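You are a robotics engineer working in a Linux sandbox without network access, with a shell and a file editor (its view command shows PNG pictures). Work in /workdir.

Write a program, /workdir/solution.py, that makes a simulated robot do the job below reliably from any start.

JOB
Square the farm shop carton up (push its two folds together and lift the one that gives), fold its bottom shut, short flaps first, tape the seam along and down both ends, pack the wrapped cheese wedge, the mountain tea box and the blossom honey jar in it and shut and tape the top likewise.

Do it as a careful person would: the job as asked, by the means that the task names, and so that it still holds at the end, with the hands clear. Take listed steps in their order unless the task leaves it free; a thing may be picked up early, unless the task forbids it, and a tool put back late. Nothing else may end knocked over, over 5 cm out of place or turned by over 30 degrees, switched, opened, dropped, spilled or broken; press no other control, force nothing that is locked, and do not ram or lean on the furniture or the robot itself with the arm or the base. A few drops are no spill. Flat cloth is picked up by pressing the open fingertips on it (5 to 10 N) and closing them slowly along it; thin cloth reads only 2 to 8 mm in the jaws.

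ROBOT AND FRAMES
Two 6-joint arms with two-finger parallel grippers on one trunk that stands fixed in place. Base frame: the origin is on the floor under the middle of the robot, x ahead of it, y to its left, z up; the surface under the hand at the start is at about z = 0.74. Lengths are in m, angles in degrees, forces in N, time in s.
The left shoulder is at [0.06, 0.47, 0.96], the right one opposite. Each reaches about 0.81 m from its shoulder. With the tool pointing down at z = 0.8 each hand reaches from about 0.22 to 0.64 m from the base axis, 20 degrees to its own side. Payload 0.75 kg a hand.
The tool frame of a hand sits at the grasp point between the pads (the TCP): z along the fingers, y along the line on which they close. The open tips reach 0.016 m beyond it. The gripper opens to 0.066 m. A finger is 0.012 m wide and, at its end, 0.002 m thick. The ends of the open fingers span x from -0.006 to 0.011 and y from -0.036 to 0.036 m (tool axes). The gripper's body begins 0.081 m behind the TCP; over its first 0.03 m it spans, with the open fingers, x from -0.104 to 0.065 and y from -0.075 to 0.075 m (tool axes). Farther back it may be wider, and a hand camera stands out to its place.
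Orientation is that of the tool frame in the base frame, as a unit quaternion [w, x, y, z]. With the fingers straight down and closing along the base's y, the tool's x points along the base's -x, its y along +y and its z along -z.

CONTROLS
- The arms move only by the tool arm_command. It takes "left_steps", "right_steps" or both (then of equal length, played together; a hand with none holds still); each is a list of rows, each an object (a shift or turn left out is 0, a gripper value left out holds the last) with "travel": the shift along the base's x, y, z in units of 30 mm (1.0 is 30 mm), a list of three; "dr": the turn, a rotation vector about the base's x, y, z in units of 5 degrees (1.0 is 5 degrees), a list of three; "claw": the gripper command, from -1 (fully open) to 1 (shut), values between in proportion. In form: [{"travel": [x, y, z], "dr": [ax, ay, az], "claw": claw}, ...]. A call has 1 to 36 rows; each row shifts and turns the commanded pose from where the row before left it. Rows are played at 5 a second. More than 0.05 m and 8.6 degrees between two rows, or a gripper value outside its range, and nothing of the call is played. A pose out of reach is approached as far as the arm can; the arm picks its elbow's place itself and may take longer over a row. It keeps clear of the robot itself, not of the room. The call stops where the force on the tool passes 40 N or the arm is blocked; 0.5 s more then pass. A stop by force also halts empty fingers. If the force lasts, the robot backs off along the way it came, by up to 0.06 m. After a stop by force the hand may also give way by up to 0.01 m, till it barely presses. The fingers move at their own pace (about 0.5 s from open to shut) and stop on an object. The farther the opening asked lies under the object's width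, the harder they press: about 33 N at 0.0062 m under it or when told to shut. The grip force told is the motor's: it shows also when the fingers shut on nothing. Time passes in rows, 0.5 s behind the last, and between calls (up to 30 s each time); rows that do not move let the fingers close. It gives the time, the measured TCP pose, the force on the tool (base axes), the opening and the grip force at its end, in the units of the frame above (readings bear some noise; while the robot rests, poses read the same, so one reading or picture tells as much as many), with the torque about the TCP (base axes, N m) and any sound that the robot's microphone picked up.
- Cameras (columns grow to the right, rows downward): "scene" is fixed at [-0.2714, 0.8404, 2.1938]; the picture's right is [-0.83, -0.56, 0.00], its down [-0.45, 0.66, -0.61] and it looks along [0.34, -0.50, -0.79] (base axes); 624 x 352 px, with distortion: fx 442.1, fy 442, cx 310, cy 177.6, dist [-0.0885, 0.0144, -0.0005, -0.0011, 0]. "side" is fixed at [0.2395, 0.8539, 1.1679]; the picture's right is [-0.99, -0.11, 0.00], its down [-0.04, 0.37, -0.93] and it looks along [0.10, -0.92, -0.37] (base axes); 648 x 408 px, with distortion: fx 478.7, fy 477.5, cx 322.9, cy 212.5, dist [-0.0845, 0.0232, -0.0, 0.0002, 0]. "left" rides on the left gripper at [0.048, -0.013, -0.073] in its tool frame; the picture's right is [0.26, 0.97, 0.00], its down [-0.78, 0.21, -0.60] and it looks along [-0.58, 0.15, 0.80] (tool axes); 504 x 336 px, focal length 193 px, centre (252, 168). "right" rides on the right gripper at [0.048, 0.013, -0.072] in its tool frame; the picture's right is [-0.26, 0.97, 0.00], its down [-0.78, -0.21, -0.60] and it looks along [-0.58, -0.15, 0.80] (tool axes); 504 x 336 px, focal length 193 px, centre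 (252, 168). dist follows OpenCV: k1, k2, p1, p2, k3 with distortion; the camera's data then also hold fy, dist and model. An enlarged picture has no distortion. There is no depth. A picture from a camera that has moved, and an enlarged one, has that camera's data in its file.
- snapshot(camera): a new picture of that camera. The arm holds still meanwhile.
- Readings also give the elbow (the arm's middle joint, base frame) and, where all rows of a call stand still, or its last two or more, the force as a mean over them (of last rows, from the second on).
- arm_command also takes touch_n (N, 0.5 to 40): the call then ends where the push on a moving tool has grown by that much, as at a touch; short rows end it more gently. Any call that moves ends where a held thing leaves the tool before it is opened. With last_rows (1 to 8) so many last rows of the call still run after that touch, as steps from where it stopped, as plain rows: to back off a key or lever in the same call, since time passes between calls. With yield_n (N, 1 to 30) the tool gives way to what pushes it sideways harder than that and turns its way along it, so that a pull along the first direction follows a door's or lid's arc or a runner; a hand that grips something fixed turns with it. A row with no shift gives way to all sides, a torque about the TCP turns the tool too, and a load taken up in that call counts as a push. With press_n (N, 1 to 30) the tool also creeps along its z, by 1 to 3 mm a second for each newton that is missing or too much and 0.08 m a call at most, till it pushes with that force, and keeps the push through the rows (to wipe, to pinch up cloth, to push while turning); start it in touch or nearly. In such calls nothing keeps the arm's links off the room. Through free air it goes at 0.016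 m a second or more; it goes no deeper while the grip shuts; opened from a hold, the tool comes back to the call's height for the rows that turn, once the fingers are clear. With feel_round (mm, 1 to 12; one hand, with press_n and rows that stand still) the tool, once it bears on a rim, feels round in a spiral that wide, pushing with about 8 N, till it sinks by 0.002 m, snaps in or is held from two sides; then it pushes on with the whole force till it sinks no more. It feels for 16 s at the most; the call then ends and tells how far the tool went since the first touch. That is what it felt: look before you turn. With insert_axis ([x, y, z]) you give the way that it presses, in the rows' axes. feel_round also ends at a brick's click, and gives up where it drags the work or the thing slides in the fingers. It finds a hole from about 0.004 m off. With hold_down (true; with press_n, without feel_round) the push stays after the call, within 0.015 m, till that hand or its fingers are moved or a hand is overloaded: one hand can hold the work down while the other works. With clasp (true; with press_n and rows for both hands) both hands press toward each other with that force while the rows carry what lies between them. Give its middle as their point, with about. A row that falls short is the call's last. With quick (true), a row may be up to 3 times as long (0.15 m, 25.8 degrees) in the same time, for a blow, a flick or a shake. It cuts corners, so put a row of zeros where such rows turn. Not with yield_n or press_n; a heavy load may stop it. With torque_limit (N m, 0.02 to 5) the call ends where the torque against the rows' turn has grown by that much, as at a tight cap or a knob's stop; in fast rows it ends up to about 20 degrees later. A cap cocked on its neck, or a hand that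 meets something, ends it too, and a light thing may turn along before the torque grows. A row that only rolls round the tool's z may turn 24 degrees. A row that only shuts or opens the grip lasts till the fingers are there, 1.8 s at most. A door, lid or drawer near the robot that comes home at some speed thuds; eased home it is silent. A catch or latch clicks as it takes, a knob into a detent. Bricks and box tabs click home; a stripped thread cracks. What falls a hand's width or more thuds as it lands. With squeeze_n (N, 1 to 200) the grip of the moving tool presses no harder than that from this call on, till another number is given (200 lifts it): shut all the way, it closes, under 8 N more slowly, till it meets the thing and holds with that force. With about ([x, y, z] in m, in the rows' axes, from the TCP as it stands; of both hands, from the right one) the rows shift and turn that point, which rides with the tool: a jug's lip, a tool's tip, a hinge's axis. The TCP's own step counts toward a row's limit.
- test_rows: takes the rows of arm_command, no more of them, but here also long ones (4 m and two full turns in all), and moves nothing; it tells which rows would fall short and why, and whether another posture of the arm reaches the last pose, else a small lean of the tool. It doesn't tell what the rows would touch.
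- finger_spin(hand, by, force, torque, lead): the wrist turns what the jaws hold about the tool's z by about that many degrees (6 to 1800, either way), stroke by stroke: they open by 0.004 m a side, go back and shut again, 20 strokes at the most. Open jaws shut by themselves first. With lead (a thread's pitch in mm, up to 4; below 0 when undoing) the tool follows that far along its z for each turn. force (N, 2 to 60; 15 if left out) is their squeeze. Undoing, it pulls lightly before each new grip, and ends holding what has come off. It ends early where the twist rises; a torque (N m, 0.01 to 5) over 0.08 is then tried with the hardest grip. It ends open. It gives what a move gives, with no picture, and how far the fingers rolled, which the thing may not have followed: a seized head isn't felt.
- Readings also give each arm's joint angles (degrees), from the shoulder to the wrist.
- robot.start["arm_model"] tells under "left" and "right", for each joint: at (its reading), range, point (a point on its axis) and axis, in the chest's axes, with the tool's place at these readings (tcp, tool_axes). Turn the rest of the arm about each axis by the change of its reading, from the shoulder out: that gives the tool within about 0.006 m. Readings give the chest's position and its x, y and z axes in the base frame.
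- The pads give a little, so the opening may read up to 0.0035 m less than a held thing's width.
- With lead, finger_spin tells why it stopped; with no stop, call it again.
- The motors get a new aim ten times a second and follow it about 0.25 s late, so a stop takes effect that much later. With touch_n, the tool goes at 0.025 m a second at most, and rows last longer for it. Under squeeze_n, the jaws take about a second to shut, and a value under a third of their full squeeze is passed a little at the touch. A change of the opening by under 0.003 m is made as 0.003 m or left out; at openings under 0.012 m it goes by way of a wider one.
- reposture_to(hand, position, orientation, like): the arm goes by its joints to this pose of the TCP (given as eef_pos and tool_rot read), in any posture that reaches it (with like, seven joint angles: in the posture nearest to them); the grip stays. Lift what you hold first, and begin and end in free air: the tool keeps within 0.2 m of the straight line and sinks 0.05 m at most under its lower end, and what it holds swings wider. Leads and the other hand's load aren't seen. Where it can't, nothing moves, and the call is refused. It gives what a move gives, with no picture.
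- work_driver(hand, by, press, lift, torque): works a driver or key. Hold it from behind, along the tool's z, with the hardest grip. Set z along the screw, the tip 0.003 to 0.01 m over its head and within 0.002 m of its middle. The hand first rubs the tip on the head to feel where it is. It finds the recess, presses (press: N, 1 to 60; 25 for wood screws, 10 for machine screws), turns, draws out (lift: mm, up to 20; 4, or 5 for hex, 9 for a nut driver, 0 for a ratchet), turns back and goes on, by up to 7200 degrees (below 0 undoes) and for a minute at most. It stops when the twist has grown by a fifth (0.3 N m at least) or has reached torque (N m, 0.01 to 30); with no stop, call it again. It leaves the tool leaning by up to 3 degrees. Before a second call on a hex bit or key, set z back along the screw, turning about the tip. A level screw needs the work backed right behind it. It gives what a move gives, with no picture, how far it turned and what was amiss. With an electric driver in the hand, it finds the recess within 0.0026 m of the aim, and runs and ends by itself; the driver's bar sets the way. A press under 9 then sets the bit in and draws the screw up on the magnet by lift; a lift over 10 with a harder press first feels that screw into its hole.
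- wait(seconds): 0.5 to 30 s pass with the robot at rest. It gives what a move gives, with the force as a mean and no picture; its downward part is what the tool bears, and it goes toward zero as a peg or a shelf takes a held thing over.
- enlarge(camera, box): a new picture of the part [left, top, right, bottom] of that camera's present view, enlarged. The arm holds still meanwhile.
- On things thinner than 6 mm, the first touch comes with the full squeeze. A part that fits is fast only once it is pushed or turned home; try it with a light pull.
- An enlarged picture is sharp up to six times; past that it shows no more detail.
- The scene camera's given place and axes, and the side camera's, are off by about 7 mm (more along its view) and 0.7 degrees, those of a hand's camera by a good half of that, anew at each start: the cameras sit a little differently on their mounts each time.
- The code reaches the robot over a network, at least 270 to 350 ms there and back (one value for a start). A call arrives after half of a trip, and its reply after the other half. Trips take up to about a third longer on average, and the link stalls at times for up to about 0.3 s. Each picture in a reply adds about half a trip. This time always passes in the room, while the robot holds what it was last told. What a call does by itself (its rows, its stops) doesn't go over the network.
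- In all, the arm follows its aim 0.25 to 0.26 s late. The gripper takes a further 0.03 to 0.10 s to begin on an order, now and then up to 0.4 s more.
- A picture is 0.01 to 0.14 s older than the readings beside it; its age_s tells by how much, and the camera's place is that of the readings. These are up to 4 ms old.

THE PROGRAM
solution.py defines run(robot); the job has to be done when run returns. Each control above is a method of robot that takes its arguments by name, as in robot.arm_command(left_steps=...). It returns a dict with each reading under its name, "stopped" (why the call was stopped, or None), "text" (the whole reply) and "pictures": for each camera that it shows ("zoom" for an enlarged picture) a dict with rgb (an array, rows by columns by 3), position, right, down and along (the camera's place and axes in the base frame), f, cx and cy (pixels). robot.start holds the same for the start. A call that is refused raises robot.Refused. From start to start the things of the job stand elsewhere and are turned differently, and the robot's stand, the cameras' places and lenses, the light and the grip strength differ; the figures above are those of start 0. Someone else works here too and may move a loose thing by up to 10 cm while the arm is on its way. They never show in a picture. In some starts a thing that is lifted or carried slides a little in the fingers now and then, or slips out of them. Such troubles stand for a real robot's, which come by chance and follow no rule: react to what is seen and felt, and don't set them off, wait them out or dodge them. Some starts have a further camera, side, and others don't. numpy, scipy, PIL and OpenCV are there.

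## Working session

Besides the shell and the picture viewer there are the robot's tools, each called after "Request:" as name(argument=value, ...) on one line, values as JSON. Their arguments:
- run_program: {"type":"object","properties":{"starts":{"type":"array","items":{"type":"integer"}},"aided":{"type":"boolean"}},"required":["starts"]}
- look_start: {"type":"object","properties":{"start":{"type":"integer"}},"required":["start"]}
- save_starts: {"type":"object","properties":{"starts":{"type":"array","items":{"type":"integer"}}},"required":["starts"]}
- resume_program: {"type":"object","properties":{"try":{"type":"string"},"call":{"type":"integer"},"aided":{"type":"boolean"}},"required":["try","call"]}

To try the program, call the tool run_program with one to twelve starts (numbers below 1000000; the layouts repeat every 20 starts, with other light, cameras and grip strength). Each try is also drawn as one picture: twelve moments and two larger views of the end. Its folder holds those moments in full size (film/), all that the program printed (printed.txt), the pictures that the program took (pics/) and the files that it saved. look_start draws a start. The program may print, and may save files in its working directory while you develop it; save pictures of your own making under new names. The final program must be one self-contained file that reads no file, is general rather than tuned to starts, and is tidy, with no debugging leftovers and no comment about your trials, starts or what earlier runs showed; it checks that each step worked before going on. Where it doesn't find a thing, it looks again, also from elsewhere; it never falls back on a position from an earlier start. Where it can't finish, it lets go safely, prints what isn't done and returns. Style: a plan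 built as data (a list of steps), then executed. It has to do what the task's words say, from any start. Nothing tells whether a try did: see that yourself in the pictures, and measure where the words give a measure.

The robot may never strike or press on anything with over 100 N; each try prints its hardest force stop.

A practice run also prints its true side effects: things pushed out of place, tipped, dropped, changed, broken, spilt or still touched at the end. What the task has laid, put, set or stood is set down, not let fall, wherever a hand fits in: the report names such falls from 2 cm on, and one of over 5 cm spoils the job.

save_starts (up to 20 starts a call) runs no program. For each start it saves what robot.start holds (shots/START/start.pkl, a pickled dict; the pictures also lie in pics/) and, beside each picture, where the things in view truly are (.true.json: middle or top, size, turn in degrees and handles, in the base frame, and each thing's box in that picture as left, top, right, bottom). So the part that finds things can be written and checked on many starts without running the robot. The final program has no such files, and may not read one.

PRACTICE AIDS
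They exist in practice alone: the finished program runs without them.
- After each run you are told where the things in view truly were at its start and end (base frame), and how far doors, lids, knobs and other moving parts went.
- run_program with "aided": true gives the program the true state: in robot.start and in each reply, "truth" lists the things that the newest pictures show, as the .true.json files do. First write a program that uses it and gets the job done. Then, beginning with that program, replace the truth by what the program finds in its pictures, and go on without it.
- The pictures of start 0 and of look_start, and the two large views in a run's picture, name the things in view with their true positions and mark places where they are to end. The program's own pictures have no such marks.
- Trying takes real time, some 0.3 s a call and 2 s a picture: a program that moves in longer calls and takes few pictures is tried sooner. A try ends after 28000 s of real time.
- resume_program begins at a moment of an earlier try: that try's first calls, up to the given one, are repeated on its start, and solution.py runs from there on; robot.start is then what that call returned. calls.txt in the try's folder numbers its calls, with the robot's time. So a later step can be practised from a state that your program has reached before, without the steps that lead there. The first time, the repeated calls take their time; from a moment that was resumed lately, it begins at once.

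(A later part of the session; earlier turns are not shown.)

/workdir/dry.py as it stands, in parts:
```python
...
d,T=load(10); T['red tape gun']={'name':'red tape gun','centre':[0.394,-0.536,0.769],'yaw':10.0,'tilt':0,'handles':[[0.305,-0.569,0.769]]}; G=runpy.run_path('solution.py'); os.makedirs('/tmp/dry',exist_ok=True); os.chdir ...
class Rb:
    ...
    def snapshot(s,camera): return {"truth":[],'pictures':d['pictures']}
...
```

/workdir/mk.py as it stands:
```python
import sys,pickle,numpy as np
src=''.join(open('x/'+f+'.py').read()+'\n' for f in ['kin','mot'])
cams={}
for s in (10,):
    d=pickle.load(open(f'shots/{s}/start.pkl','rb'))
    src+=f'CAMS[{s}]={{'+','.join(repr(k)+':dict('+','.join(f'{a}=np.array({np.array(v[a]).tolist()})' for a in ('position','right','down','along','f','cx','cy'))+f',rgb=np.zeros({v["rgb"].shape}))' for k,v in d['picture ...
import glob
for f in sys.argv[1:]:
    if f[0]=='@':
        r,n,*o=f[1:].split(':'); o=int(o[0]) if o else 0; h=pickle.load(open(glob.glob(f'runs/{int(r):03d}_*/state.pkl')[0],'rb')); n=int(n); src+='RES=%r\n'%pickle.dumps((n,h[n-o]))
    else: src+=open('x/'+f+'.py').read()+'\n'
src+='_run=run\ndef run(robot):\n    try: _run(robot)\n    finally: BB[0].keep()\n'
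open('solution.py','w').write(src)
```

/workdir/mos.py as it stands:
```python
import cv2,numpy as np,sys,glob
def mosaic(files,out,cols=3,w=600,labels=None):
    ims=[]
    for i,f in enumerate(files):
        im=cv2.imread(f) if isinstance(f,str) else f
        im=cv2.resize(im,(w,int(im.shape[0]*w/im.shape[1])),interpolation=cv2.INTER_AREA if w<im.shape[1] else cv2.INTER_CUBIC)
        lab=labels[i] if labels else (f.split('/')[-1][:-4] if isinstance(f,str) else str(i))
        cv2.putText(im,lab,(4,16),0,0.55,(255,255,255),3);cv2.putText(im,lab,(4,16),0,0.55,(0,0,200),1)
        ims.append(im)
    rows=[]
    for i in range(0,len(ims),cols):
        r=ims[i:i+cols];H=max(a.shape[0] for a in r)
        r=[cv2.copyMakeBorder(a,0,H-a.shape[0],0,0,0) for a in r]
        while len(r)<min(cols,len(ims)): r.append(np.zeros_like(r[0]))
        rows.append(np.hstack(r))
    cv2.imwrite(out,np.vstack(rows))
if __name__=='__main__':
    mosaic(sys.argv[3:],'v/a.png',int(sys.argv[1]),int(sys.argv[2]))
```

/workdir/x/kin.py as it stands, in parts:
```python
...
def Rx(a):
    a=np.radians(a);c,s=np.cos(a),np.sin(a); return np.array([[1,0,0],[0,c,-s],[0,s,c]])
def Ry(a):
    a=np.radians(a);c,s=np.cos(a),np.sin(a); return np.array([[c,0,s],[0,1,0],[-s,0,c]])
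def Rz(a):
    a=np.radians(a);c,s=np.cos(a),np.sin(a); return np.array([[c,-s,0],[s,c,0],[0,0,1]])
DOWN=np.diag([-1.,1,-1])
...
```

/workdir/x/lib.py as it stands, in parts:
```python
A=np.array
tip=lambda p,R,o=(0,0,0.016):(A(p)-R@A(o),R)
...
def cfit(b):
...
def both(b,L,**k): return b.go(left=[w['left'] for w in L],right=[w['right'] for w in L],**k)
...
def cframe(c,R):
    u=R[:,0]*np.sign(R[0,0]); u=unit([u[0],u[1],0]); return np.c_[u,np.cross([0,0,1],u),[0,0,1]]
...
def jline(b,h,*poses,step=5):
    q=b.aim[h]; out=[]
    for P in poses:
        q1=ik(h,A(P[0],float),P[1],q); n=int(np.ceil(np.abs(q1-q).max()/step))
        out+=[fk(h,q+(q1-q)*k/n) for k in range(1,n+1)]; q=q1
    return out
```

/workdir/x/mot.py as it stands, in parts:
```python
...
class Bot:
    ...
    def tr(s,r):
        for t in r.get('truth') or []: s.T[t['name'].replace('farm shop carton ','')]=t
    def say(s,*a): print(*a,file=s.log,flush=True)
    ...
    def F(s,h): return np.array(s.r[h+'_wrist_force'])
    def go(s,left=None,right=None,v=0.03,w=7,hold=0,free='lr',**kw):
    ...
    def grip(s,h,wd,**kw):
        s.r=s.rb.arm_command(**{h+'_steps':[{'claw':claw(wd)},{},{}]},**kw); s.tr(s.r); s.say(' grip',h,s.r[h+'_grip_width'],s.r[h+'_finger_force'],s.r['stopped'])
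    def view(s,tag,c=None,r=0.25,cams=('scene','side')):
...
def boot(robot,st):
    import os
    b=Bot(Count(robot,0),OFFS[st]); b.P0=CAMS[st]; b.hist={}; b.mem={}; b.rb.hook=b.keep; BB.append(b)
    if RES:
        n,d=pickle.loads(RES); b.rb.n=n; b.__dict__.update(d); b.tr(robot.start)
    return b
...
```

Request:
resume_program(try="042_start10", call=284, aided=true)

```text
start 10: the program ran to its end; ended at 630 s after 23 calls; force stops 0; side effects: none; picture: runs/043_start10/film.png
truly, at the start (base frame, m): farm shop carton middle [0.375, -0.125, 0.742], turned -90.0 degrees; wrapped cheese wedge middle [0.377, 0.276, 0.76], turned -153.0 degrees; farm shop carton inside top [0.33, -0.125, 0.818], turned -90.0 degrees; mountain tea box middle [0.527, 0.107, 0.76], turned -171.0 degrees; blossom honey jar middle [0.384, 0.109, 0.771], turned -175.0 degrees; farm shop carton left bottom flap middle [0.29, -0.09, 0.748], turned to 0.0 degrees (shut 90.0, open 0.0); farm shop carton left wall middle [0.375, -0.09, 0.748], turned to 2.0 degrees (shut 90.0, open 0.0); farm shop carton front bottom flap middle [0.286, -0.125, 0.742], turned to 0.0 degrees (shut 90.0, open 0.0); farm shop carton left top flap middle [0.46, -0.09, 0.748], turned to 0.0 degrees (shut 90.0, open 0.0); farm shop carton front top flap middle [0.464, -0.125, 0.742], turned to 0.0 degrees (shut 90.0, open 0.0); farm shop carton back bottom flap middle [0.286, -0.275, 0.751], turned to 0.0 degrees (shut 90.0, open 0.0); farm shop carton back wall middle [0.375, -0.275, 0.751], turned to 178.0 degrees (shut 90.0, open 0.0); farm shop carton right bottom flap middle [0.29, -0.31, 0.744], turned to -0.0 degrees (shut 90.0, open 0.0); farm shop carton right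 wall middle [0.375, -0.31, 0.744], turned to 2.0 degrees (shut 90.0, open 0.0); farm shop carton back top flap middle [0.464, -0.275, 0.751], turned to 0.0 degrees (shut 90.0, open 0.0); farm shop carton right top flap middle [0.46, -0.31, 0.744], turned to -0.0 degrees (shut 90.0, open 0.0)
truly, at the end (base frame, m): farm shop carton middle [0.327, -0.091, 0.792], turned 162.0 degrees; wrapped cheese wedge middle [0.441, 0.368, 0.76], turned 180.0 degrees; mountain tea box middle [0.58, 0.296, 0.76], turned -171.0 degrees; blossom honey jar middle [0.3, 0.38, 0.771], turned -145.0 degrees; farm shop carton front top flap middle [0.321, -0.11, 0.875], turned to -32.3 degrees (shut 90.0, open 0.0); farm shop carton back top flap middle [0.386, 0.074, 0.875], turned to -33.2 degrees (shut 90.0, open 0.0); farm shop carton back wall middle [0.379, 0.054, 0.792], turned to 87.9 degrees (shut 90.0, open 0.0); farm shop carton left top flap middle [0.46, -0.052, 0.877], turned to 0.0 degrees (shut 90.0, open 0.0); farm shop carton right top flap middle [0.247, 0.016, 0.877], turned to -0.0 degrees (shut 90.0, open 0.0); red tape gun middle [0.395, -0.547, 0.769], turned 13.0 degrees; farm shop carton left wall middle [0.46, -0.052, 0.792], turned to 92.1 degrees (shut 90.0, open 0.0); farm shop carton back bottom flap middle [0.368, 0.017, 0.742], turned to 90.3 degrees (shut 90.0, open 0.0); farm shop carton front bottom flap middle [0.339, -0.054, 0.742], turned to 90.2 degrees (shut 90.0, open 0.0); farm shop carton right wall middle [0.247, 0.016, 0.792], turned to 92.1 degrees (shut 90.0, open 0.0); farm shop carton left bottom flap middle [0.424, -0.04, 0.746], turned to 90.0 degrees (shut 90.0, open 0.0); farm shop carton right bottom flap middle [0.283, 0.003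, 0.746], turned to 90.0 degrees (shut 90.0, open 0.0)
truly, parts that move: farm shop carton left bottom flap turns from 90 (shut) to 0 (open) degrees: 0 at the start, 0 to 91.4 on the way, 90 at the end; farm shop carton left wall turns from 90 (shut) to 0 (open) degrees: 2 at the start, 2 to 92.1 on the way, 92.1 at the end; farm shop carton front bottom flap turns from 90 (shut) to 0 (open) degrees: 0 at the start, 0 to 90.2 on the way, 90.2 at the end; farm shop carton left top flap turns from 90 (shut) to 0 (open) degrees: 0 at the start, 0 to 0 on the way, 0 at the end; farm shop carton front top flap turns from 90 (shut) to 0 (open) degrees: 0 at the start, -64.1 to 0.3 on the way, -32.3 at the end; farm shop carton back bottom flap turns from 90 (shut) to 0 (open) degrees: 0 at the start, 0 to 90.4 on the way, 90.3 at the end; farm shop carton back wall turns from 90 (shut) to 0 (open) degrees: 178 at the start, 87.9 to 178 on the way, 87.9 at the end; farm shop carton right bottom flap turns from 90 (shut) to 0 (open) degrees: -0 at the start, -0 to 92.9 on the way, 90 at the end
```

```bash
cd /workdir; r=$(ls -d runs/*|tail -1); cat $r/log.txt | cut -c1-150; python3 mos.py 2 700 $r/v0*.png
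```

```text
 c285 l [0.39  0.078 0.798] e [9.8 8.8 2.5] [ 0.3 -0.1  0.7] F [-8. 12.  9.] w 0.066 q [-28  51  95 -93  70 145]
 c285 r [ 0.339 -0.103  0.797] e [ 8.5 -9.2  1.7] [-0.   0.2 -1.5] F [ -6. -12.  11.] w 0.066 q [  39   42  129  136   70 -160]
 c286 l [0.386 0.09  0.795] e [ 0.3  0.5 -0.9] [ 0.3  0.1 -0.3] F [ 4. -3. -4.] w 0.066 q [-27  51  96 -92  72 146]
 c286 r [ 0.323 -0.116  0.793] e [-1.4 -2.4 -3. ] [-0.4  0.4  0.1] F [ 3.  2. -9.] w 0.066 q [  38   42  132  134   72 -162]
 c287 l [0.4   0.128 0.951] e [ 2.3 -0.2 -3.6] [ 0.4  0.2 -0.1] F [ 0. -1. -7.] w 0.066 q [-21  33  98 -85  83 110]
 c287 r [ 0.31  -0.154  0.953] e [-1.8 -2.6 -1. ] [-0.1 -0.2  0.3] F [ 5.  4. -6.] w 0.066 q [  31    9  143  120   67 -124]
  CARTON c288 [ 0.358 -0.016  0.792] X [ 0.95 -0.31 -0.  ] Z [0. 0. 1.] th 92.1 bbf=90 btf=1 fbf=90 lbf=90 rbf=90
 c290 l [0.387 0.068 0.966] e [ 1.7 -1.3 -2.3] [ 0.2  0.  -0.6] F [ 0.  0. -6.] w 0.066 q [ -45   28   68  -16   76 -115]
 c290 r [ 0.332 -0.101  0.967] e [ 2.3  0.8 -1.2] [-0.4  0.2  0.2] F [-5. -7. -2.] w 0.066 q [ 52  12  93   2  63 155]
 c291 l [0.375 0.039 0.917] e [-1.6 -2.3  1.4] [ 0.3 -0.2 -0.8] F [ 2. -2.  3.] w 0.066 q [ -49   33   70  -15   70 -116]
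 c291 r [ 0.335 -0.075  0.916] e [-3.3 -1.   0.1] [-0.1  0.2  0.2] F [2. 2. 6.] w 0.066 q [ 54  19  93   2  56 156]
 c292 l [0.377 0.058 0.913] e [-6.9 -7.2  0. ] [-0.2  0.9  0. ] F [ 10. -16.  -0.] w 0.0658 q [ -47   31   75  -17   68 -114]
 c292 r [ 0.329 -0.093  0.913] e [-2.1  5.1  0.1] [0.  0.2 0.6] F [ 7. 12.  0.] w 0.066 q [ 53  16  98   3  53 154]
  CARTON c293 [ 0.355 -0.017  0.793] X [ 0.95 -0.3   0.  ] Z [-0. -0.  1.] th 92.1 bbf=90 btf=-11 fbf=90 ftf=-14 lbf=90 rbf=90
 c294 l [0.38  0.073 0.909] e [ -9.6 -10.2   1.7] [-0.5  1.   0.1] F [ 10. -16.  -1.] w 0.0658 q [ -45   29   78  -18   66 -112]
 c294 r [ 0.323 -0.109  0.907] e [-2.6  6.9  0.5] [0.  0.  0.5] F [ 7. 12. -1.] w 0.066 q [ 53  14 103   3  51 153]
  CARTON c295 [ 0.354 -0.018  0.792] X [ 0.95 -0.31 -0.  ] Z [0. 0. 1.] th 92.1 bbf=90 btf=-23 fbf=90 ftf=-27 lbf=90 rbf=90
 c296 l [0.389 0.097 0.89 ] e [ -9.  -10.6   6.8] [-1.   0.4  0.2] F [  6. -10.   4.] w 0.066 q [ -42   28   84  -19   62 -108]
 c296 r [ 0.319 -0.134  0.89 ] e [1.5 5.3 7. ] [ 0.9 -0.6 -0.1] F [3. 7. 3.] w 0.066 q [ 51  11 111   4  45 151]
  CARTON c297 [ 0.353 -0.018  0.792] X [ 0.95 -0.31 -0.  ] Z [0. 0. 1.] th 92.1 bbf=90 btf=-54 fbf=90 ftf=-55 lbf=90 rbf=90
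 c298 l [0.392 0.103 0.882] e [-6.8 -8.9  7.9] [-1.2  0.1  0.3] F [ 1. -6.  8.] w 0.0658 q [ -42   28   85  -19   60 -106]
 c298 r [ 0.317 -0.139  0.882] e [1.  5.1 8. ] [ 0.9 -0.7 -0.2] F [1. 5. 7.] w 0.066 q [ 51  11 112   4  43 150]
  CARTON c299 [ 0.353 -0.018  0.792] X [ 0.95 -0.31 -0.  ] Z [0. 0. 1.] th 92.1 bbf=90 btf=-66 fbf=90 ftf=-64 lbf=90 rbf=90
# out c300 [0.327, -0.091, 0.792] 162.0 90 bbf=90 btf=-66 fbf=90 ftf=-64 lbf=90 rbf=90 rw=92
 c301 l [0.381 0.062 0.914] e [-1.1  0.8  0.9] [0.3 0.1 0.4] F [-9. 10. -1.] w 0.066 q [ -46   31   75  -16   68 -115]
 c301 r [ 0.334 -0.093  0.912] e [ 1.9 -0.1 -0.9] [-0.5  0.1 -0.1] F [-5. -7. -1.] w 0.066 q [ 53  17  97   2  54 155]
 c302 l [0.386 0.069 0.976] e [ 1.9  3.4 -2.2] [0.6 0.5 0.4] F [-0. -0. -4.] w 0.066 q [ -45   28   67  -15   78 -116]
 c302 r [ 0.333 -0.099  0.976] e [ 1.9 -0.1 -2.2] [-0.5 -0.1  0.2] F [ 0.  1. -5.] w 0.066 q [ 53  12  91   1  64 156]
  CARTON c303 [ 0.353 -0.018  0.792] X [ 0.95 -0.3  -0.  ] Z [0. 0. 1.] th 92.1 bbf=90 btf=-33 fbf=90 ftf=-32 lbf=90 rbf=90
# splay c305 [0.327, -0.091, 0.792] 162.0 90 bbf=90 btf=-33 fbf=90 ftf=-32 lbf=90 rbf=90 rw=92
 c306 l [0.407 0.369 0.901] e [-3.   0.8  1.1] [-0.2  0.8 -0.6] F [ 0. -1.  4.] w 0.066 q [-19  -1 125   6  39 -24]
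 c306 r [ 0.3   -0.299  1.031] e [0.3 0.8 1.2] [-0.1  0.7 -0.4] F [6. 4. 1.] w 0.066 q [ 36 -12 108  -4  86  34]
# goods c307 [0.327, -0.091, 0.792] 162.0 90 bbf=90 btf=-33 fbf=90 ftf=-32 lbf=90 rbf=90 rw=92
```

View /workdir/v/a.png

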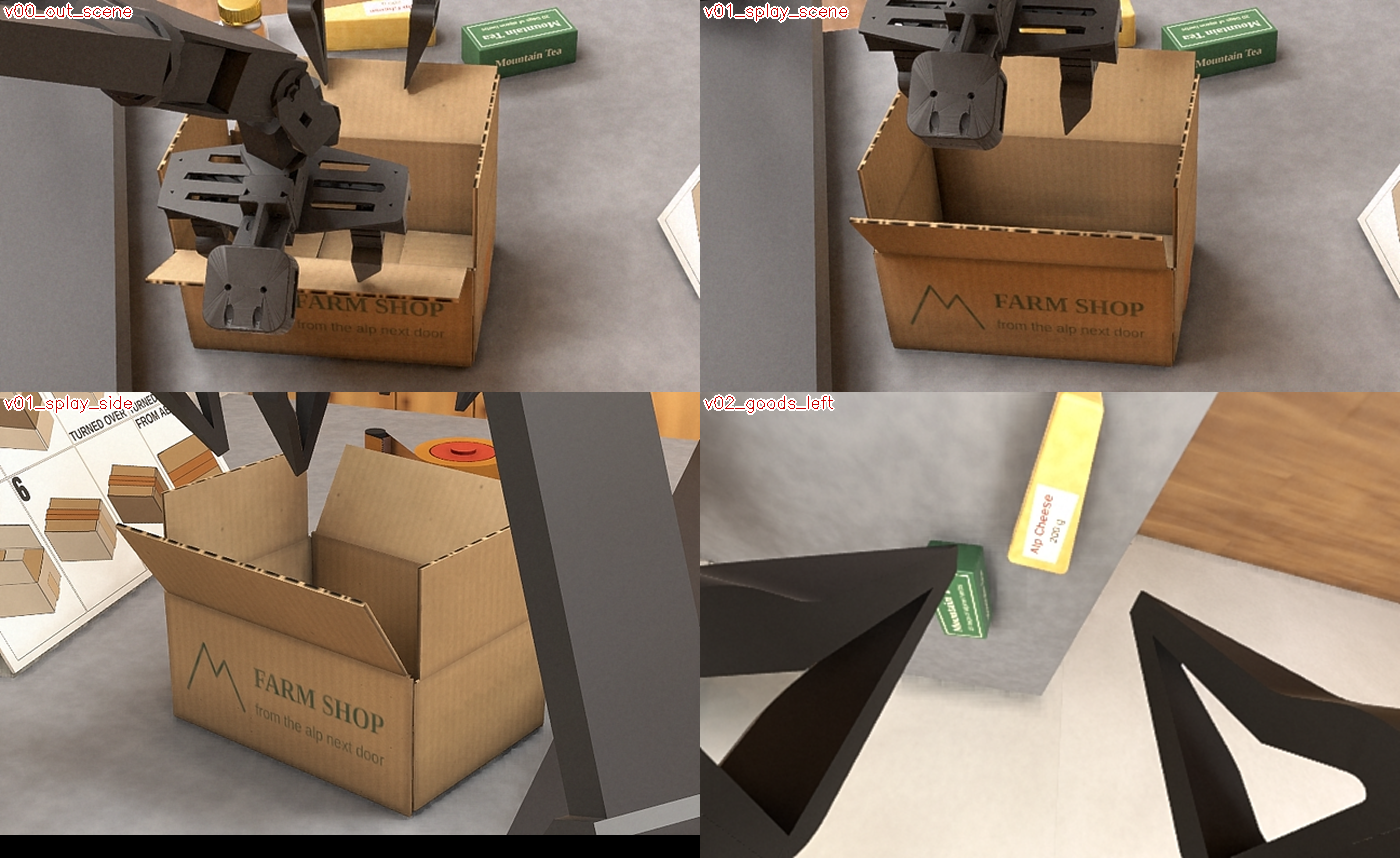

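```bash
cd /workdir
cat > x/e32.py <<'E'
def pack(b,c,F,p,yaw,h,u,roll,w):
    R=Rz(yaw)@Ry(-18)@DOWN; p=A([*p,0.74+h]); up=A([0,0,1.])
    b.go(left=[(p+up*0.2,R,0.066),(p+up*0.07,R),(p+up*0.035,R)],hold=2); b.go(left=(p,R),v=0.012,hold=1); b.grip('left',0.0,squeeze_n=15); b.grip('left',0.0)
    R2=F@Ry(-roll)@Rx(-18)@Rz(-90)@DOWN; a=np.radians(roll); q=A([c[0],c[1],0.7485+h*np.cos(a)+0.026*abs(np.sin(a))])+F@[u,0,0]
    b.go(left=[(p+up*0.03,R),(p+up*0.2,R),(q+up*0.19+F@[-u/2,0.02,0],R2),(q+up*0.17+F@[-u/2,0,0],R2)],hold=2)
    b.go(left=[(q+up*0.08+F@[-u/4,0,0],R2),(q+up*0.02,R2)],v=0.012,hold=1); b.go(left=(q,R2),v=0.005,hold=1,free=''); cfit(b); b.view('in',c+[0,0,0.04],cams=('scene',))
    b.grip('left',0.066,squeeze_n=200); b.go(left=[(q-R2[:,2]*0.02+up*0.015,R2),(q+up*0.08+F@[-u/2,0,0],R2),(q+up*0.18+F@[-u/2,0.02,0],R2)],v=0.015); b.tr(b.rb.snapshot(camera='left'))
    b.say([(k,F.T@(A(t['centre'])-c),t['yaw'],t['tilt']) for k,t in b.T.items() if k.split()[-1] in('wedge','box','jar')])
def run(robot):
    b=boot(robot,10); b.mem['dry']=(A([0.353,-0.018,0.7925]),Rz(-18),90); c,R,th=cfit(b); F=cframe(c,R)
    pack(b,c,F,[0.447,0.368],0,0.03,0.052,20,0.04)
    pack(b,c,F,[0.58,0.296],9,0.03,-0.052,-20,0.05)
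    pack(b,c,F,[0.30,0.38],-40,0.05,0,0,0.05); cfit(b); b.view('packed',c+[0,0,0.04],cams=('left','scene'))
E
python3 mk.py lib e32 @43:307; python3 dry.py
```

```text
 c312 l [0.446 0.369 0.804] [-17  18 123  12  22 -29]
 c313 l [0.446 0.369 0.769] [-17  24 123  16  17 -34]
 c316 l [ 0.38  -0.031  0.964] [-56  31  68  -5  53  56]
 c317 l [ 0.407 -0.036  0.81 ] [-54  46  72  -7  35  60]
 c318 l [ 0.404 -0.034  0.786] [-54  48  73  -8  33  61]
 c325 l [ 0.384 -0.005  0.978] [-54  26  72  -6  53  58]
 c327 l [0.578 0.3   0.794] [-20  40  83   9  41 -37]
 c328 l [0.579 0.298 0.765] [-21  44  82  11  38 -40]
 c331 l [ 0.327 -0.014  0.959] [-51  48  37 -29  99  50]
 c332 l [ 0.301 -0.002  0.802] [-53  50  64 -29  73  62]
 c333 l [ 0.302 -0.002  0.784] [-53  52  64 -30  71  63]
 c340 l [0.337 0.01  0.979] [-49  43  43 -28  99  52]
 c342 l [0.298 0.382 0.813] [-13  -2 151 -30  17  51]
 c343 l [0.298 0.382 0.784] [-14   5 153 -53  10  75]
 c346 l [ 0.355 -0.023  0.974] [-53  38  51 -17  79  56]
 c347 l [ 0.352 -0.018  0.816] [-53  46  68 -20  57  63]
 c348 l [ 0.353 -0.018  0.797] [-53  47  68 -20  55  63]
 c355 l [0.363 0.002 0.993] [-51  34  55 -17  79  57]
```

Request:
resume_program(try="043_start10", call=307, aided=true)

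```text
start 10: the program ran to its end; ended at 716 s after 40 calls; force stops 0; side effects: none; picture: runs/044_start10/film.png
truly, at the start (base frame, m): farm shop carton middle [0.375, -0.125, 0.742], turned -90.0 degrees; wrapped cheese wedge middle [0.377, 0.276, 0.76], turned -153.0 degrees; farm shop carton inside top [0.33, -0.125, 0.818], turned -90.0 degrees; mountain tea box middle [0.527, 0.107, 0.76], turned -171.0 degrees; blossom honey jar middle [0.384, 0.109, 0.771], turned -175.0 degrees; farm shop carton left bottom flap middle [0.29, -0.09, 0.748], turned to 0.0 degrees (shut 90.0, open 0.0); farm shop carton left wall middle [0.375, -0.09, 0.748], turned to 2.0 degrees (shut 90.0, open 0.0); farm shop carton front bottom flap middle [0.286, -0.125, 0.742], turned to 0.0 degrees (shut 90.0, open 0.0); farm shop carton left top flap middle [0.46, -0.09, 0.748], turned to 0.0 degrees (shut 90.0, open 0.0); farm shop carton front top flap middle [0.464, -0.125, 0.742], turned to 0.0 degrees (shut 90.0, open 0.0); farm shop carton back bottom flap middle [0.286, -0.275, 0.751], turned to 0.0 degrees (shut 90.0, open 0.0); farm shop carton back wall middle [0.375, -0.275, 0.751], turned to 178.0 degrees (shut 90.0, open 0.0); farm shop carton right bottom flap middle [0.29, -0.31, 0.744], turned to -0.0 degrees (shut 90.0, open 0.0); farm shop carton right wall middle [0.375, -0.31, 0.744], turned to 2.0 degrees (shut 90.0, open 0.0); farm shop carton back top flap middle [0.464, -0.275, 0.751], turned to 0.0 degrees (shut 90.0, open 0.0); farm shop carton right top flap middle [0.46, -0.31, 0.744], turned to -0.0 degrees (shut 90.0, open 0.0)
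truly, at the end (base frame, m): farm shop carton middle [0.332, -0.078, 0.792], turned 163.0 degrees; wrapped cheese wedge middle [0.413, -0.029, 0.767], turned 70.0 degrees; farm shop carton inside top [0.354, -0.005, 0.748], turned 163.0 degrees; mountain tea box middle [0.291, 0.0, 0.767], turned 74.0 degrees; blossom honey jar middle [0.353, -0.02, 0.775], turned 147.0 degrees; farm shop carton back top flap middle [0.388, 0.087, 0.875], turned to -33.1 degrees (shut 90.0, open 0.0); farm shop carton front top flap middle [0.326, -0.098, 0.875], turned to -32.0 degrees (shut 90.0, open 0.0); farm shop carton left top flap middle [0.464, -0.038, 0.877], turned to 0.0 degrees (shut 90.0, open 0.0); farm shop carton right top flap middle [0.25, 0.026, 0.877], turned to -0.0 degrees (shut 90.0, open 0.0); farm shop carton back wall middle [0.382, 0.067, 0.792], turned to 87.9 degrees (shut 90.0, open 0.0); farm shop carton left wall middle [0.464, -0.038, 0.792], turned to 92.1 degrees (shut 90.0, open 0.0); farm shop carton right wall middle [0.25, 0.027, 0.792], turned to 92.1 degrees (shut 90.0, open 0.0); farm shop carton back bottom flap middle [0.371, 0.031, 0.742], turned to 90.2 degrees (shut 90.0, open 0.0); farm shop carton front bottom flap middle [0.343, -0.042, 0.742], turned to 90.1 degrees (shut 90.0, open 0.0); farm shop carton left bottom flap middle [0.428, -0.025, 0.746], turned to 89.9 degrees (shut 90.0, open 0.0); farm shop carton right bottom flap middle [0.286, 0.014, 0.746], turned to 89.9 degrees (shut 90.0, open 0.0)
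truly, parts that move: farm shop carton left bottom flap turns from 90 (shut) to 0 (open) degrees: 0 at the start, 0 to 90 on the way, 89.9 at the end; farm shop carton left wall turns from 90 (shut) to 0 (open) degrees: 2 at the start, 2 to 92.1 on the way, 92.1 at the end; farm shop carton front bottom flap turns from 90 (shut) to 0 (open) degrees: 0 at the start, 0 to 90.2 on the way, 90.1 at the end; farm shop carton left top flap turns from 90 (shut) to 0 (open) degrees: 0 at the start, 0 to 0 on the way, 0 at the end; farm shop carton front top flap turns from 90 (shut) to 0 (open) degrees: 0 at the start, -64.1 to 0.3 on the way, -32 at the end; farm shop carton back bottom flap turns from 90 (shut) to 0 (open) degrees: 0 at the start, 0 to 90.3 on the way, 90.2 at the end; farm shop carton back wall turns from 90 (shut) to 0 (open) degrees: 178 at the start, 87.9 to 178 on the way, 87.9 at the end; farm shop carton right bottom flap turns from 90 (shut) to 0 (open) degrees: -0 at the start, -0 to 90 on the way, 89.9 at the end
```

```bash
cd /workdir; r=$(ls -d runs/*|tail -1); cat $r/log.txt | cut -c1-220; python3 mos.py 3 520 $r/v0*.png
```

```text
  CARTON c308 [ 0.353 -0.018  0.792] X [ 0.95 -0.3   0.  ] Z [-0.  0.  1.] th 92.1 btf=-33 fbf=90 ftf=-32 lbf=90
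 c309 l [0.448 0.367 0.807] e [ 0.5 -1.4  2.2] [-0.3  0.4 -0.1] F [ 2. -1.  4.] w 0.066 q [-17  18 122  10  23 -28]
 c310 l [0.447 0.368 0.772] e [-0.2 -0.1  2.1] [-0.1  0.2 -0.4] F [ 2. -1.  4.] w 0.066 q [-17  23 123  15  17 -32]
 grip left 0.0417 13.0 None
 grip left 0.0417 13.4 None
 c313 l [ 0.379 -0.027  0.952] e [ 1.4 -1.3 -3.5] [0.5 0.7 0.1] F [-8. 12. -3.] w 0.0417 q [-56  32  68  -5  54  55]
 c314 l [ 0.402 -0.034  0.807] e [-0.7  0.5  1.9] [0.2 0.6 0. ] F [-9. 11.  1.] w 0.0417 q [-54  46  72  -7  36  60]
 c315 l [ 0.404 -0.035  0.787] e [ 0.7 -1.5  1.6] [-0.4 -0.1 -0.3] F [-1.  1.  2.] w 0.0417 q [-54  48  73  -8  32  61]
  CARTON c316 [ 0.357 -0.01   0.792] X [ 0.95 -0.3  -0.  ] Z [0. 0. 1.] th 92.1 btf=-33 fbf=90 ftf=-32
# in c317 [0.331, -0.082, 0.792] 163.0 90 bbf=90 btf=-33 fbf=90 ftf=-32 lbf=90 rbf=90 rw=92
 grip left 0.0657 0.0 None
 c319 l [ 0.385 -0.006  0.961] e [ 0.7  1.5 -5. ] [ 0.5  0.4 -0. ] F [-0.  0. -6.] w 0.0657 q [-54  28  73  -6  53  58]
[('wrapped cheese wedge', array([ 0.06 ,  0.008, -0.025]), 70.0, 0), ('mountain tea box', array([ 0.121,  0.368, -0.032]), -171.0, 0), ('blossom honey jar', array([-0.172,  0.363, -0.021]), -145.0, 0)]
 c321 l [0.58  0.296 0.81 ] e [-0.2 -0.4  5.1] [ 0.9 -0.4  0.2] F [ 1. -2.  4.] w 0.0657 q [-22  39  81  13  44 -40]
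 c322 l [0.578 0.296 0.772] e [-1.7  0.4  2.1] [ 0.8 -0.4  0.1] F [ 3. -1.  4.] w 0.0657 q [-22  43  82  14  39 -42]
 grip left 0.0505 12.6 None
 grip left 0.0505 13.2 None
 c325 l [ 0.328 -0.018  0.956] e [-0.6 -7.5  0.1] [ 0.1 -0.1  0.3] F [ 6. -8.  3.] w 0.0505 q [-52  50  34 -28 100  48]
 c326 l [0.305 0.001 0.805] e [ 0.9  3.4 -0.4] [0.3 0.1 0. ] F [ 1. -0.  3.] w 0.0505 q [-52  50  65 -29  73  61]
 c327 l [0.302 0.    0.785] e [-1.5  2.7 -0.1] [ 0.3  0.2 -0.2] F [-1.  0.  4.] w 0.0505 q [-53  52  65 -30  71  63]
  CARTON c328 [ 0.357 -0.006  0.792] X [ 0.96 -0.29 -0.  ] Z [0. 0. 1.] th 92.1 btf=-33 fbf=90 ftf=-32 lbf=90 rbf=90
# in c329 [0.332, -0.078, 0.792] 163.0 90 bbf=90 btf=-33 fbf=90 ftf=-32 lbf=90 rbf=90 rw=92
 grip left 0.066 0.1 None
 c331 l [0.336 0.012 0.96 ] e [ 1.8  2.8 -5.4] [0.8 0.6 0.2] F [ 0. -2. -5.] w 0.066 q [-49  45  44 -28  98  52]
[('wrapped cheese wedge', array([ 0.06 ,  0.008, -0.025]), 70.0, 0), ('mountain tea box', array([-0.061, -0.002, -0.025]), 73.0, 0), ('blossom honey jar', array([-0.172,  0.363, -0.021]), -145.0, 0)]
 c333 l [0.297 0.381 0.83 ] e [-2.6  1.2  4.6] [ 0.3 -0.2 -0.2] F [2. 0. 4.] w 0.066 q [-14  -7 152 -24  20  45]
 c334 l [0.299 0.38  0.793] e [-0.9  0.3  3.1] [ 0.4 -0.3  0.1] F [2. 1. 2.] w 0.066 q [-15   3 153 -45  10  66]
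 grip left 0.0432 13.5 None
 grip left 0.0432 13.5 None
 c337 l [ 0.354 -0.019  0.964] e [ 0.2 -0.8 -4.8] [ 0.1  0.4 -0.6] F [-9. 12. -4.] w 0.0432 q [-53  38  52 -17  79  56]
 c338 l [ 0.351 -0.017  0.818] e [-2.1  0.9 -0.4] [-0.   0.4 -0.2] F [ 2. -2.  2.] w 0.0432 q [-53  45  68 -20  57  62]
 c339 l [ 0.353 -0.018  0.798] e [-0.   0.6 -0.4] [ 0.2  0.  -0.1] F [ 1. -2.  3.] w 0.0432 q [-53  47  68 -20  54  63]
  CARTON c340 [ 0.357 -0.006  0.792] X [ 0.96 -0.29 -0.  ] Z [0. 0. 1.] th 92.1 bbf=90 btf=-33 fbf=90 ftf=-32 lbf=90 rbf=90
# in c341 [0.332, -0.078, 0.792] 163.0 90 bbf=90 btf=-33 fbf=90 ftf=-32 lbf=90 rbf=90 rw=92
 grip left 0.066 0.1 None
 c343 l [ 0.362 -0.001  0.973] e [ 2.9 -1.8 -5.3] [0.6 0.4 0.4] F [ 1. -1. -5.] w 0.066 q [-52  36  55 -17  80  57]
[('wrapped cheese wedge', array([ 0.06 ,  0.008, -0.025]), 70.0, 0), ('mountain tea box', array([-0.065, -0.001, -0.025]), 74.0, 0), ('blossom honey jar', array([ 0.   , -0.002, -0.017]), 147.0, 0)]
  CARTON c345 [ 0.357 -0.005  0.792] X [ 0.96 -0.29 -0.  ] Z [0. 0. 1.] th 92.1 bbf=90 btf=-33 fbf=90 ftf=-32 lbf=90 rbf=90
# packed c347 [0.332, -0.078, 0.792] 163.0 90 bbf=90 btf=-33 fbf=90 ftf=-32 lbf=90 rbf=90 rw=92
```

View /workdir/v/a.png

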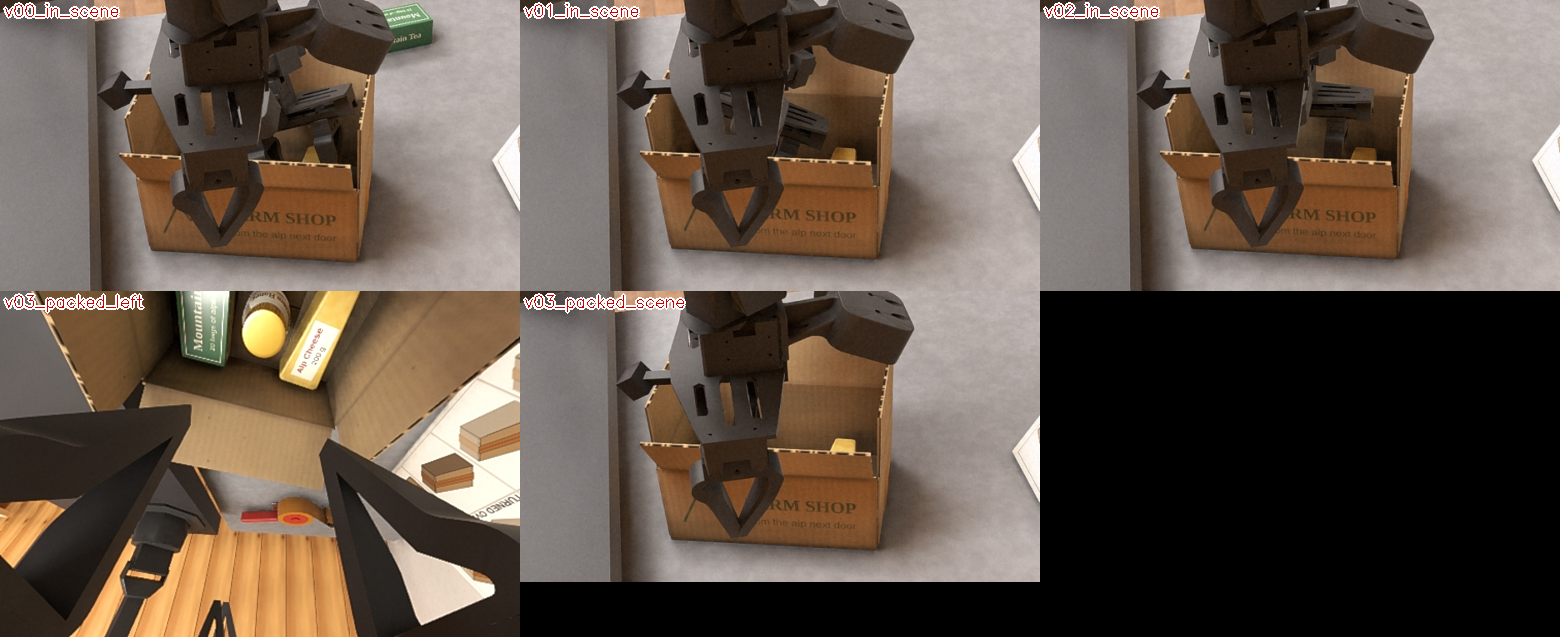

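```bash
cd /workdir
cat > x/e33.py <<'E'
def run(robot):
    b=boot(robot,10); b.mem['dry']=(A([0.357,-0.005,0.7925]),Rz(-17),90); c,R,th=cfit(b); F=cframe(c,R); X,Y,Z=F.T; o=A([c[0],c[1],0.8395])
    def at(u,z,t,k=0): return {h:tip(o+X*s*(0.113-u)+Z*z,F@Rx(s*t)@Ry(s*k)@Rz(0 if s>0 else 180)@DOWN,(0.0025,0,0.016)) for h,s in(('left',-1),('right',1))}
    W=at(-0.025,0.11,30); b.go(left=[(*w,0.0) for w in jline(b,'left',W['left'])],right=[(*w,0.0) for w in jline(b,'right',W['right'])],w=8,v=0.04); both(b,[at(-0.018,0.06,28)],hold=2)
    for u,z,t in((0.01,0.058,25),(0.03,0.052,22),(0.05,0.025,18),(0.052,0.003,14),(0.046,-0.018,10)):
        both(b,[at(u,z,t)],v=0.006,hold=1,free=''); cfit(b)
    b.view('in',c+[0,0,0.04],cams=('scene',))
    both(b,[at(0.05,0.0,14),at(0.045,0.04,20),at(0.02,0.1,28)],v=0.01); c,R,th=cfit(b); F=cframe(c,R); X,Y,Z=F.T; o=A([c[0],c[1],0.8435])
    RH=F@Rz(90)@DOWN; H=lambda z,t=0:tip(o+Y*0.035+Z*z,F@Rx(-t)@Rz(90)@DOWN,(0.0025,0,0.016))
    def right(beta,r,t):
        s,k=np.sin(np.radians(beta)),np.cos(np.radians(beta)); return tip(o-Y*(0.0765-r*s+0.007*k)+Z*(r*k+0.002*s),F@Rx(t)@Rz(90)@DOWN,(0.0025,0,0.016))
    P=right(-45,0.075,40)
    b.go(left=[(*w,0.066) for w in jline(b,'left',H(0.09,12))],right=[(*w,0.04) for w in jline(b,'right',(P[0]+Z*0.07-Y*0.02,P[1]))],w=8,v=0.04)
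    b.go(left=H(0.03,5),right=right(-48,0.06,40),hold=2); b.go(left=H(-0.033),v=0.006,hold=1,free=''); cfit(b); b.view('hold',c+[0,0,0.04],cams=('scene',))
    for L in ([(-30,0.06,40),(-10,0.06,38)],[(10,0.062,35)],[(30,0.062,35)],[(50,0.06,35)],[(70,0.058,35)],[(90,0.055,35)]):
        b.go(right=[right(*k) for k in L],v=0.006,hold=1,free=''); cfit(b)
    b.view('first',c+[0,0,0.04],cams=('scene','side'))
E
python3 mk.py lib e33 @44:347; python3 dry.py
```

```text
 c352 l [0.223 0.043 0.971] [-59   8 103 -31  50 153]
 c352 r [ 0.491 -0.05   0.971] [40 33 63 15 60 47]
 c353 l [0.231 0.041 0.909] [-59  15 105 -31  45 156]
 c353 r [ 0.481 -0.052  0.911] [41 36 69 14 54 46]
 c354 l [0.262 0.03  0.915] [-57  19  97 -26  50 153]
 c354 r [ 0.455 -0.043  0.921] [44 33 71 11 56 52]
 c359 l [0.281 0.024 0.909] [-57  23  91 -23  53 150]
 c359 r [ 0.436 -0.037  0.915] [47 33 71  8 57 56]
 c364 l [0.3   0.017 0.883] [-56  29  85 -19  55 148]
 c364 r [ 0.416 -0.031  0.877] [49 37 72  5 58 60]
 c369 l [0.299 0.014 0.861] [-58  32  83 -14  56 145]
 c369 r [ 0.418 -0.026  0.862] [50 40 68  2 61 62]
 c374 l [0.293 0.015 0.84 ] [-60  34  82 -11  56 141]
 c374 r [ 0.424 -0.026  0.841] [50 45 62  0 65 63]
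 c380 l [0.269 0.031 0.961] [-55  15  94 -29  55 154]
 c380 r [ 0.45  -0.04   0.969] [44 28 71 12 56 52]
 c386 l [0.373 0.033 0.949] [ -50   33   64  -11   75 -122]
 c386 r [ 0.308 -0.164  0.974] [ 43 -10 127  32  33 -58]
 c387 l [0.367 0.032 0.885] [ -53   38   66   -6   73 -125]
 c387 r [ 0.315 -0.134  0.886] [ 46   6 128  57  21 -84]
 c388 l [0.369 0.028 0.827] [ -55   45   65   -2   69 -128]
 c394 r [ 0.329 -0.099  0.917] [ 49   8 118  36  26 -60]
 c399 r [ 0.335 -0.078  0.921] [ 51  11 111  25  30 -47]
 c404 r [ 0.342 -0.057  0.915] [ 52  15 107  23  29 -45]
 c409 r [ 0.347 -0.041  0.901] [ 53  19 104  23  28 -45]
 c414 r [ 0.35  -0.03   0.883] [ 53  22 102  25  26 -46]
 c419 r [ 0.35  -0.029  0.861] [ 53  25 103  28  23 -50]
```

Request:
resume_program(try="044_start10", call=347, aided=true)

```text
start 10: the program ran to its end; ended at 772 s after 36 calls; force stops 0; side effects: parcel front top is still touched; parcel left top is still touched; parcel right top is still touched; picture: runs/045_start10/film.png
truly, at the start (base frame, m): farm shop carton middle [0.375, -0.125, 0.742], turned -90.0 degrees; wrapped cheese wedge middle [0.377, 0.276, 0.76], turned -153.0 degrees; farm shop carton inside top [0.33, -0.125, 0.818], turned -90.0 degrees; mountain tea box middle [0.527, 0.107, 0.76], turned -171.0 degrees; blossom honey jar middle [0.384, 0.109, 0.771], turned -175.0 degrees; farm shop carton left bottom flap middle [0.29, -0.09, 0.748], turned to 0.0 degrees (shut 90.0, open 0.0); farm shop carton left wall middle [0.375, -0.09, 0.748], turned to 2.0 degrees (shut 90.0, open 0.0); farm shop carton front bottom flap middle [0.286, -0.125, 0.742], turned to 0.0 degrees (shut 90.0, open 0.0); farm shop carton left top flap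 middle [0.46, -0.09, 0.748], turned to 0.0 degrees (shut 90.0, open 0.0); farm shop carton front top flap middle [0.464, -0.125, 0.742], turned to 0.0 degrees (shut 90.0, open 0.0); farm shop carton back bottom flap middle [0.286, -0.275, 0.751], turned to 0.0 degrees (shut 90.0, open 0.0); farm shop carton back wall middle [0.375, -0.275, 0.751], turned to 178.0 degrees (shut 90.0, open 0.0); farm shop carton right bottom flap middle [0.29, -0.31, 0.744], turned to -0.0 degrees (shut 90.0, open 0.0); farm shop carton right wall middle [0.375, -0.31, 0.744], turned to 2.0 degrees (shut 90.0, open 0.0); farm shop carton back top flap middle [0.464, -0.275, 0.751], turned to 0.0 degrees (shut 90.0, open 0.0); farm shop carton right top flap middle [0.46, -0.31, 0.744], turned to -0.0 degrees (shut 90.0, open 0.0)
truly, at the end (base frame, m): farm shop carton middle [0.365, -0.058, 0.792], turned 162.0 degrees; wrapped cheese wedge middle [0.445, -0.011, 0.767], turned 70.0 degrees; mountain tea box middle [0.324, 0.022, 0.767], turned 75.0 degrees; blossom honey jar middle [0.385, 0.001, 0.775], turned 151.0 degrees; farm shop carton front top flap middle [0.37, -0.044, 0.879], turned to 21.7 degrees (shut 90.0, open 0.0); farm shop carton back wall middle [0.414, 0.088, 0.792], turned to 89.3 degrees (shut 90.0, open 0.0); farm shop carton back top flap middle [0.42, 0.108, 0.875], turned to -33.1 degrees (shut 90.0, open 0.0); farm shop carton left top flap middle [0.46, -0.007, 0.846], turned to 80.1 degrees (shut 90.0, open 0.0); farm shop carton right top flap middle [0.319, 0.037, 0.843], turned to 84.3 degrees (shut 90.0, open 0.0); farm shop carton back bottom flap middle [0.402, 0.052, 0.742], turned to 90.1 degrees (shut 90.0, open 0.0); farm shop carton right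 bottom flap middle [0.319, 0.037, 0.745], turned to 89.8 degrees (shut 90.0, open 0.0); farm shop carton left wall middle [0.496, -0.019, 0.792], turned to 90.7 degrees (shut 90.0, open 0.0); farm shop carton right wall middle [0.283, 0.049, 0.792], turned to 90.7 degrees (shut 90.0, open 0.0); leaflet middle [0.729, -0.2, 0.873], turned -90.0 degrees
truly, parts that move: farm shop carton left bottom flap turns from 90 (shut) to 0 (open) degrees: 0 at the start, 0 to 90 on the way, 89.8 at the end; farm shop carton left wall turns from 90 (shut) to 0 (open) degrees: 2 at the start, 2 to 92.1 on the way, 90.7 at the end; farm shop carton front bottom flap turns from 90 (shut) to 0 (open) degrees: 0 at the start, 0 to 90.1 on the way, 90.1 at the end; farm shop carton left top flap turns from 90 (shut) to 0 (open) degrees: 0 at the start, 0 to 104.1 on the way, 80.1 at the end; farm shop carton front top flap turns from 90 (shut) to 0 (open) degrees: 0 at the start, -32.3 to 21.7 on the way, 21.7 at the end; farm shop carton back bottom flap turns from 90 (shut) to 0 (open) degrees: 0 at the start, 0 to 90.3 on the way, 90.1 at the end; farm shop carton back wall turns from 90 (shut) to 0 (open) degrees: 178 at the start, 87.9 to 178 on the way, 89.3 at the end; farm shop carton right bottom flap turns from 90 (shut) to 0 (open) degrees: -0 at the start, -0 to 90 on the way, 89.8 at the end
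```

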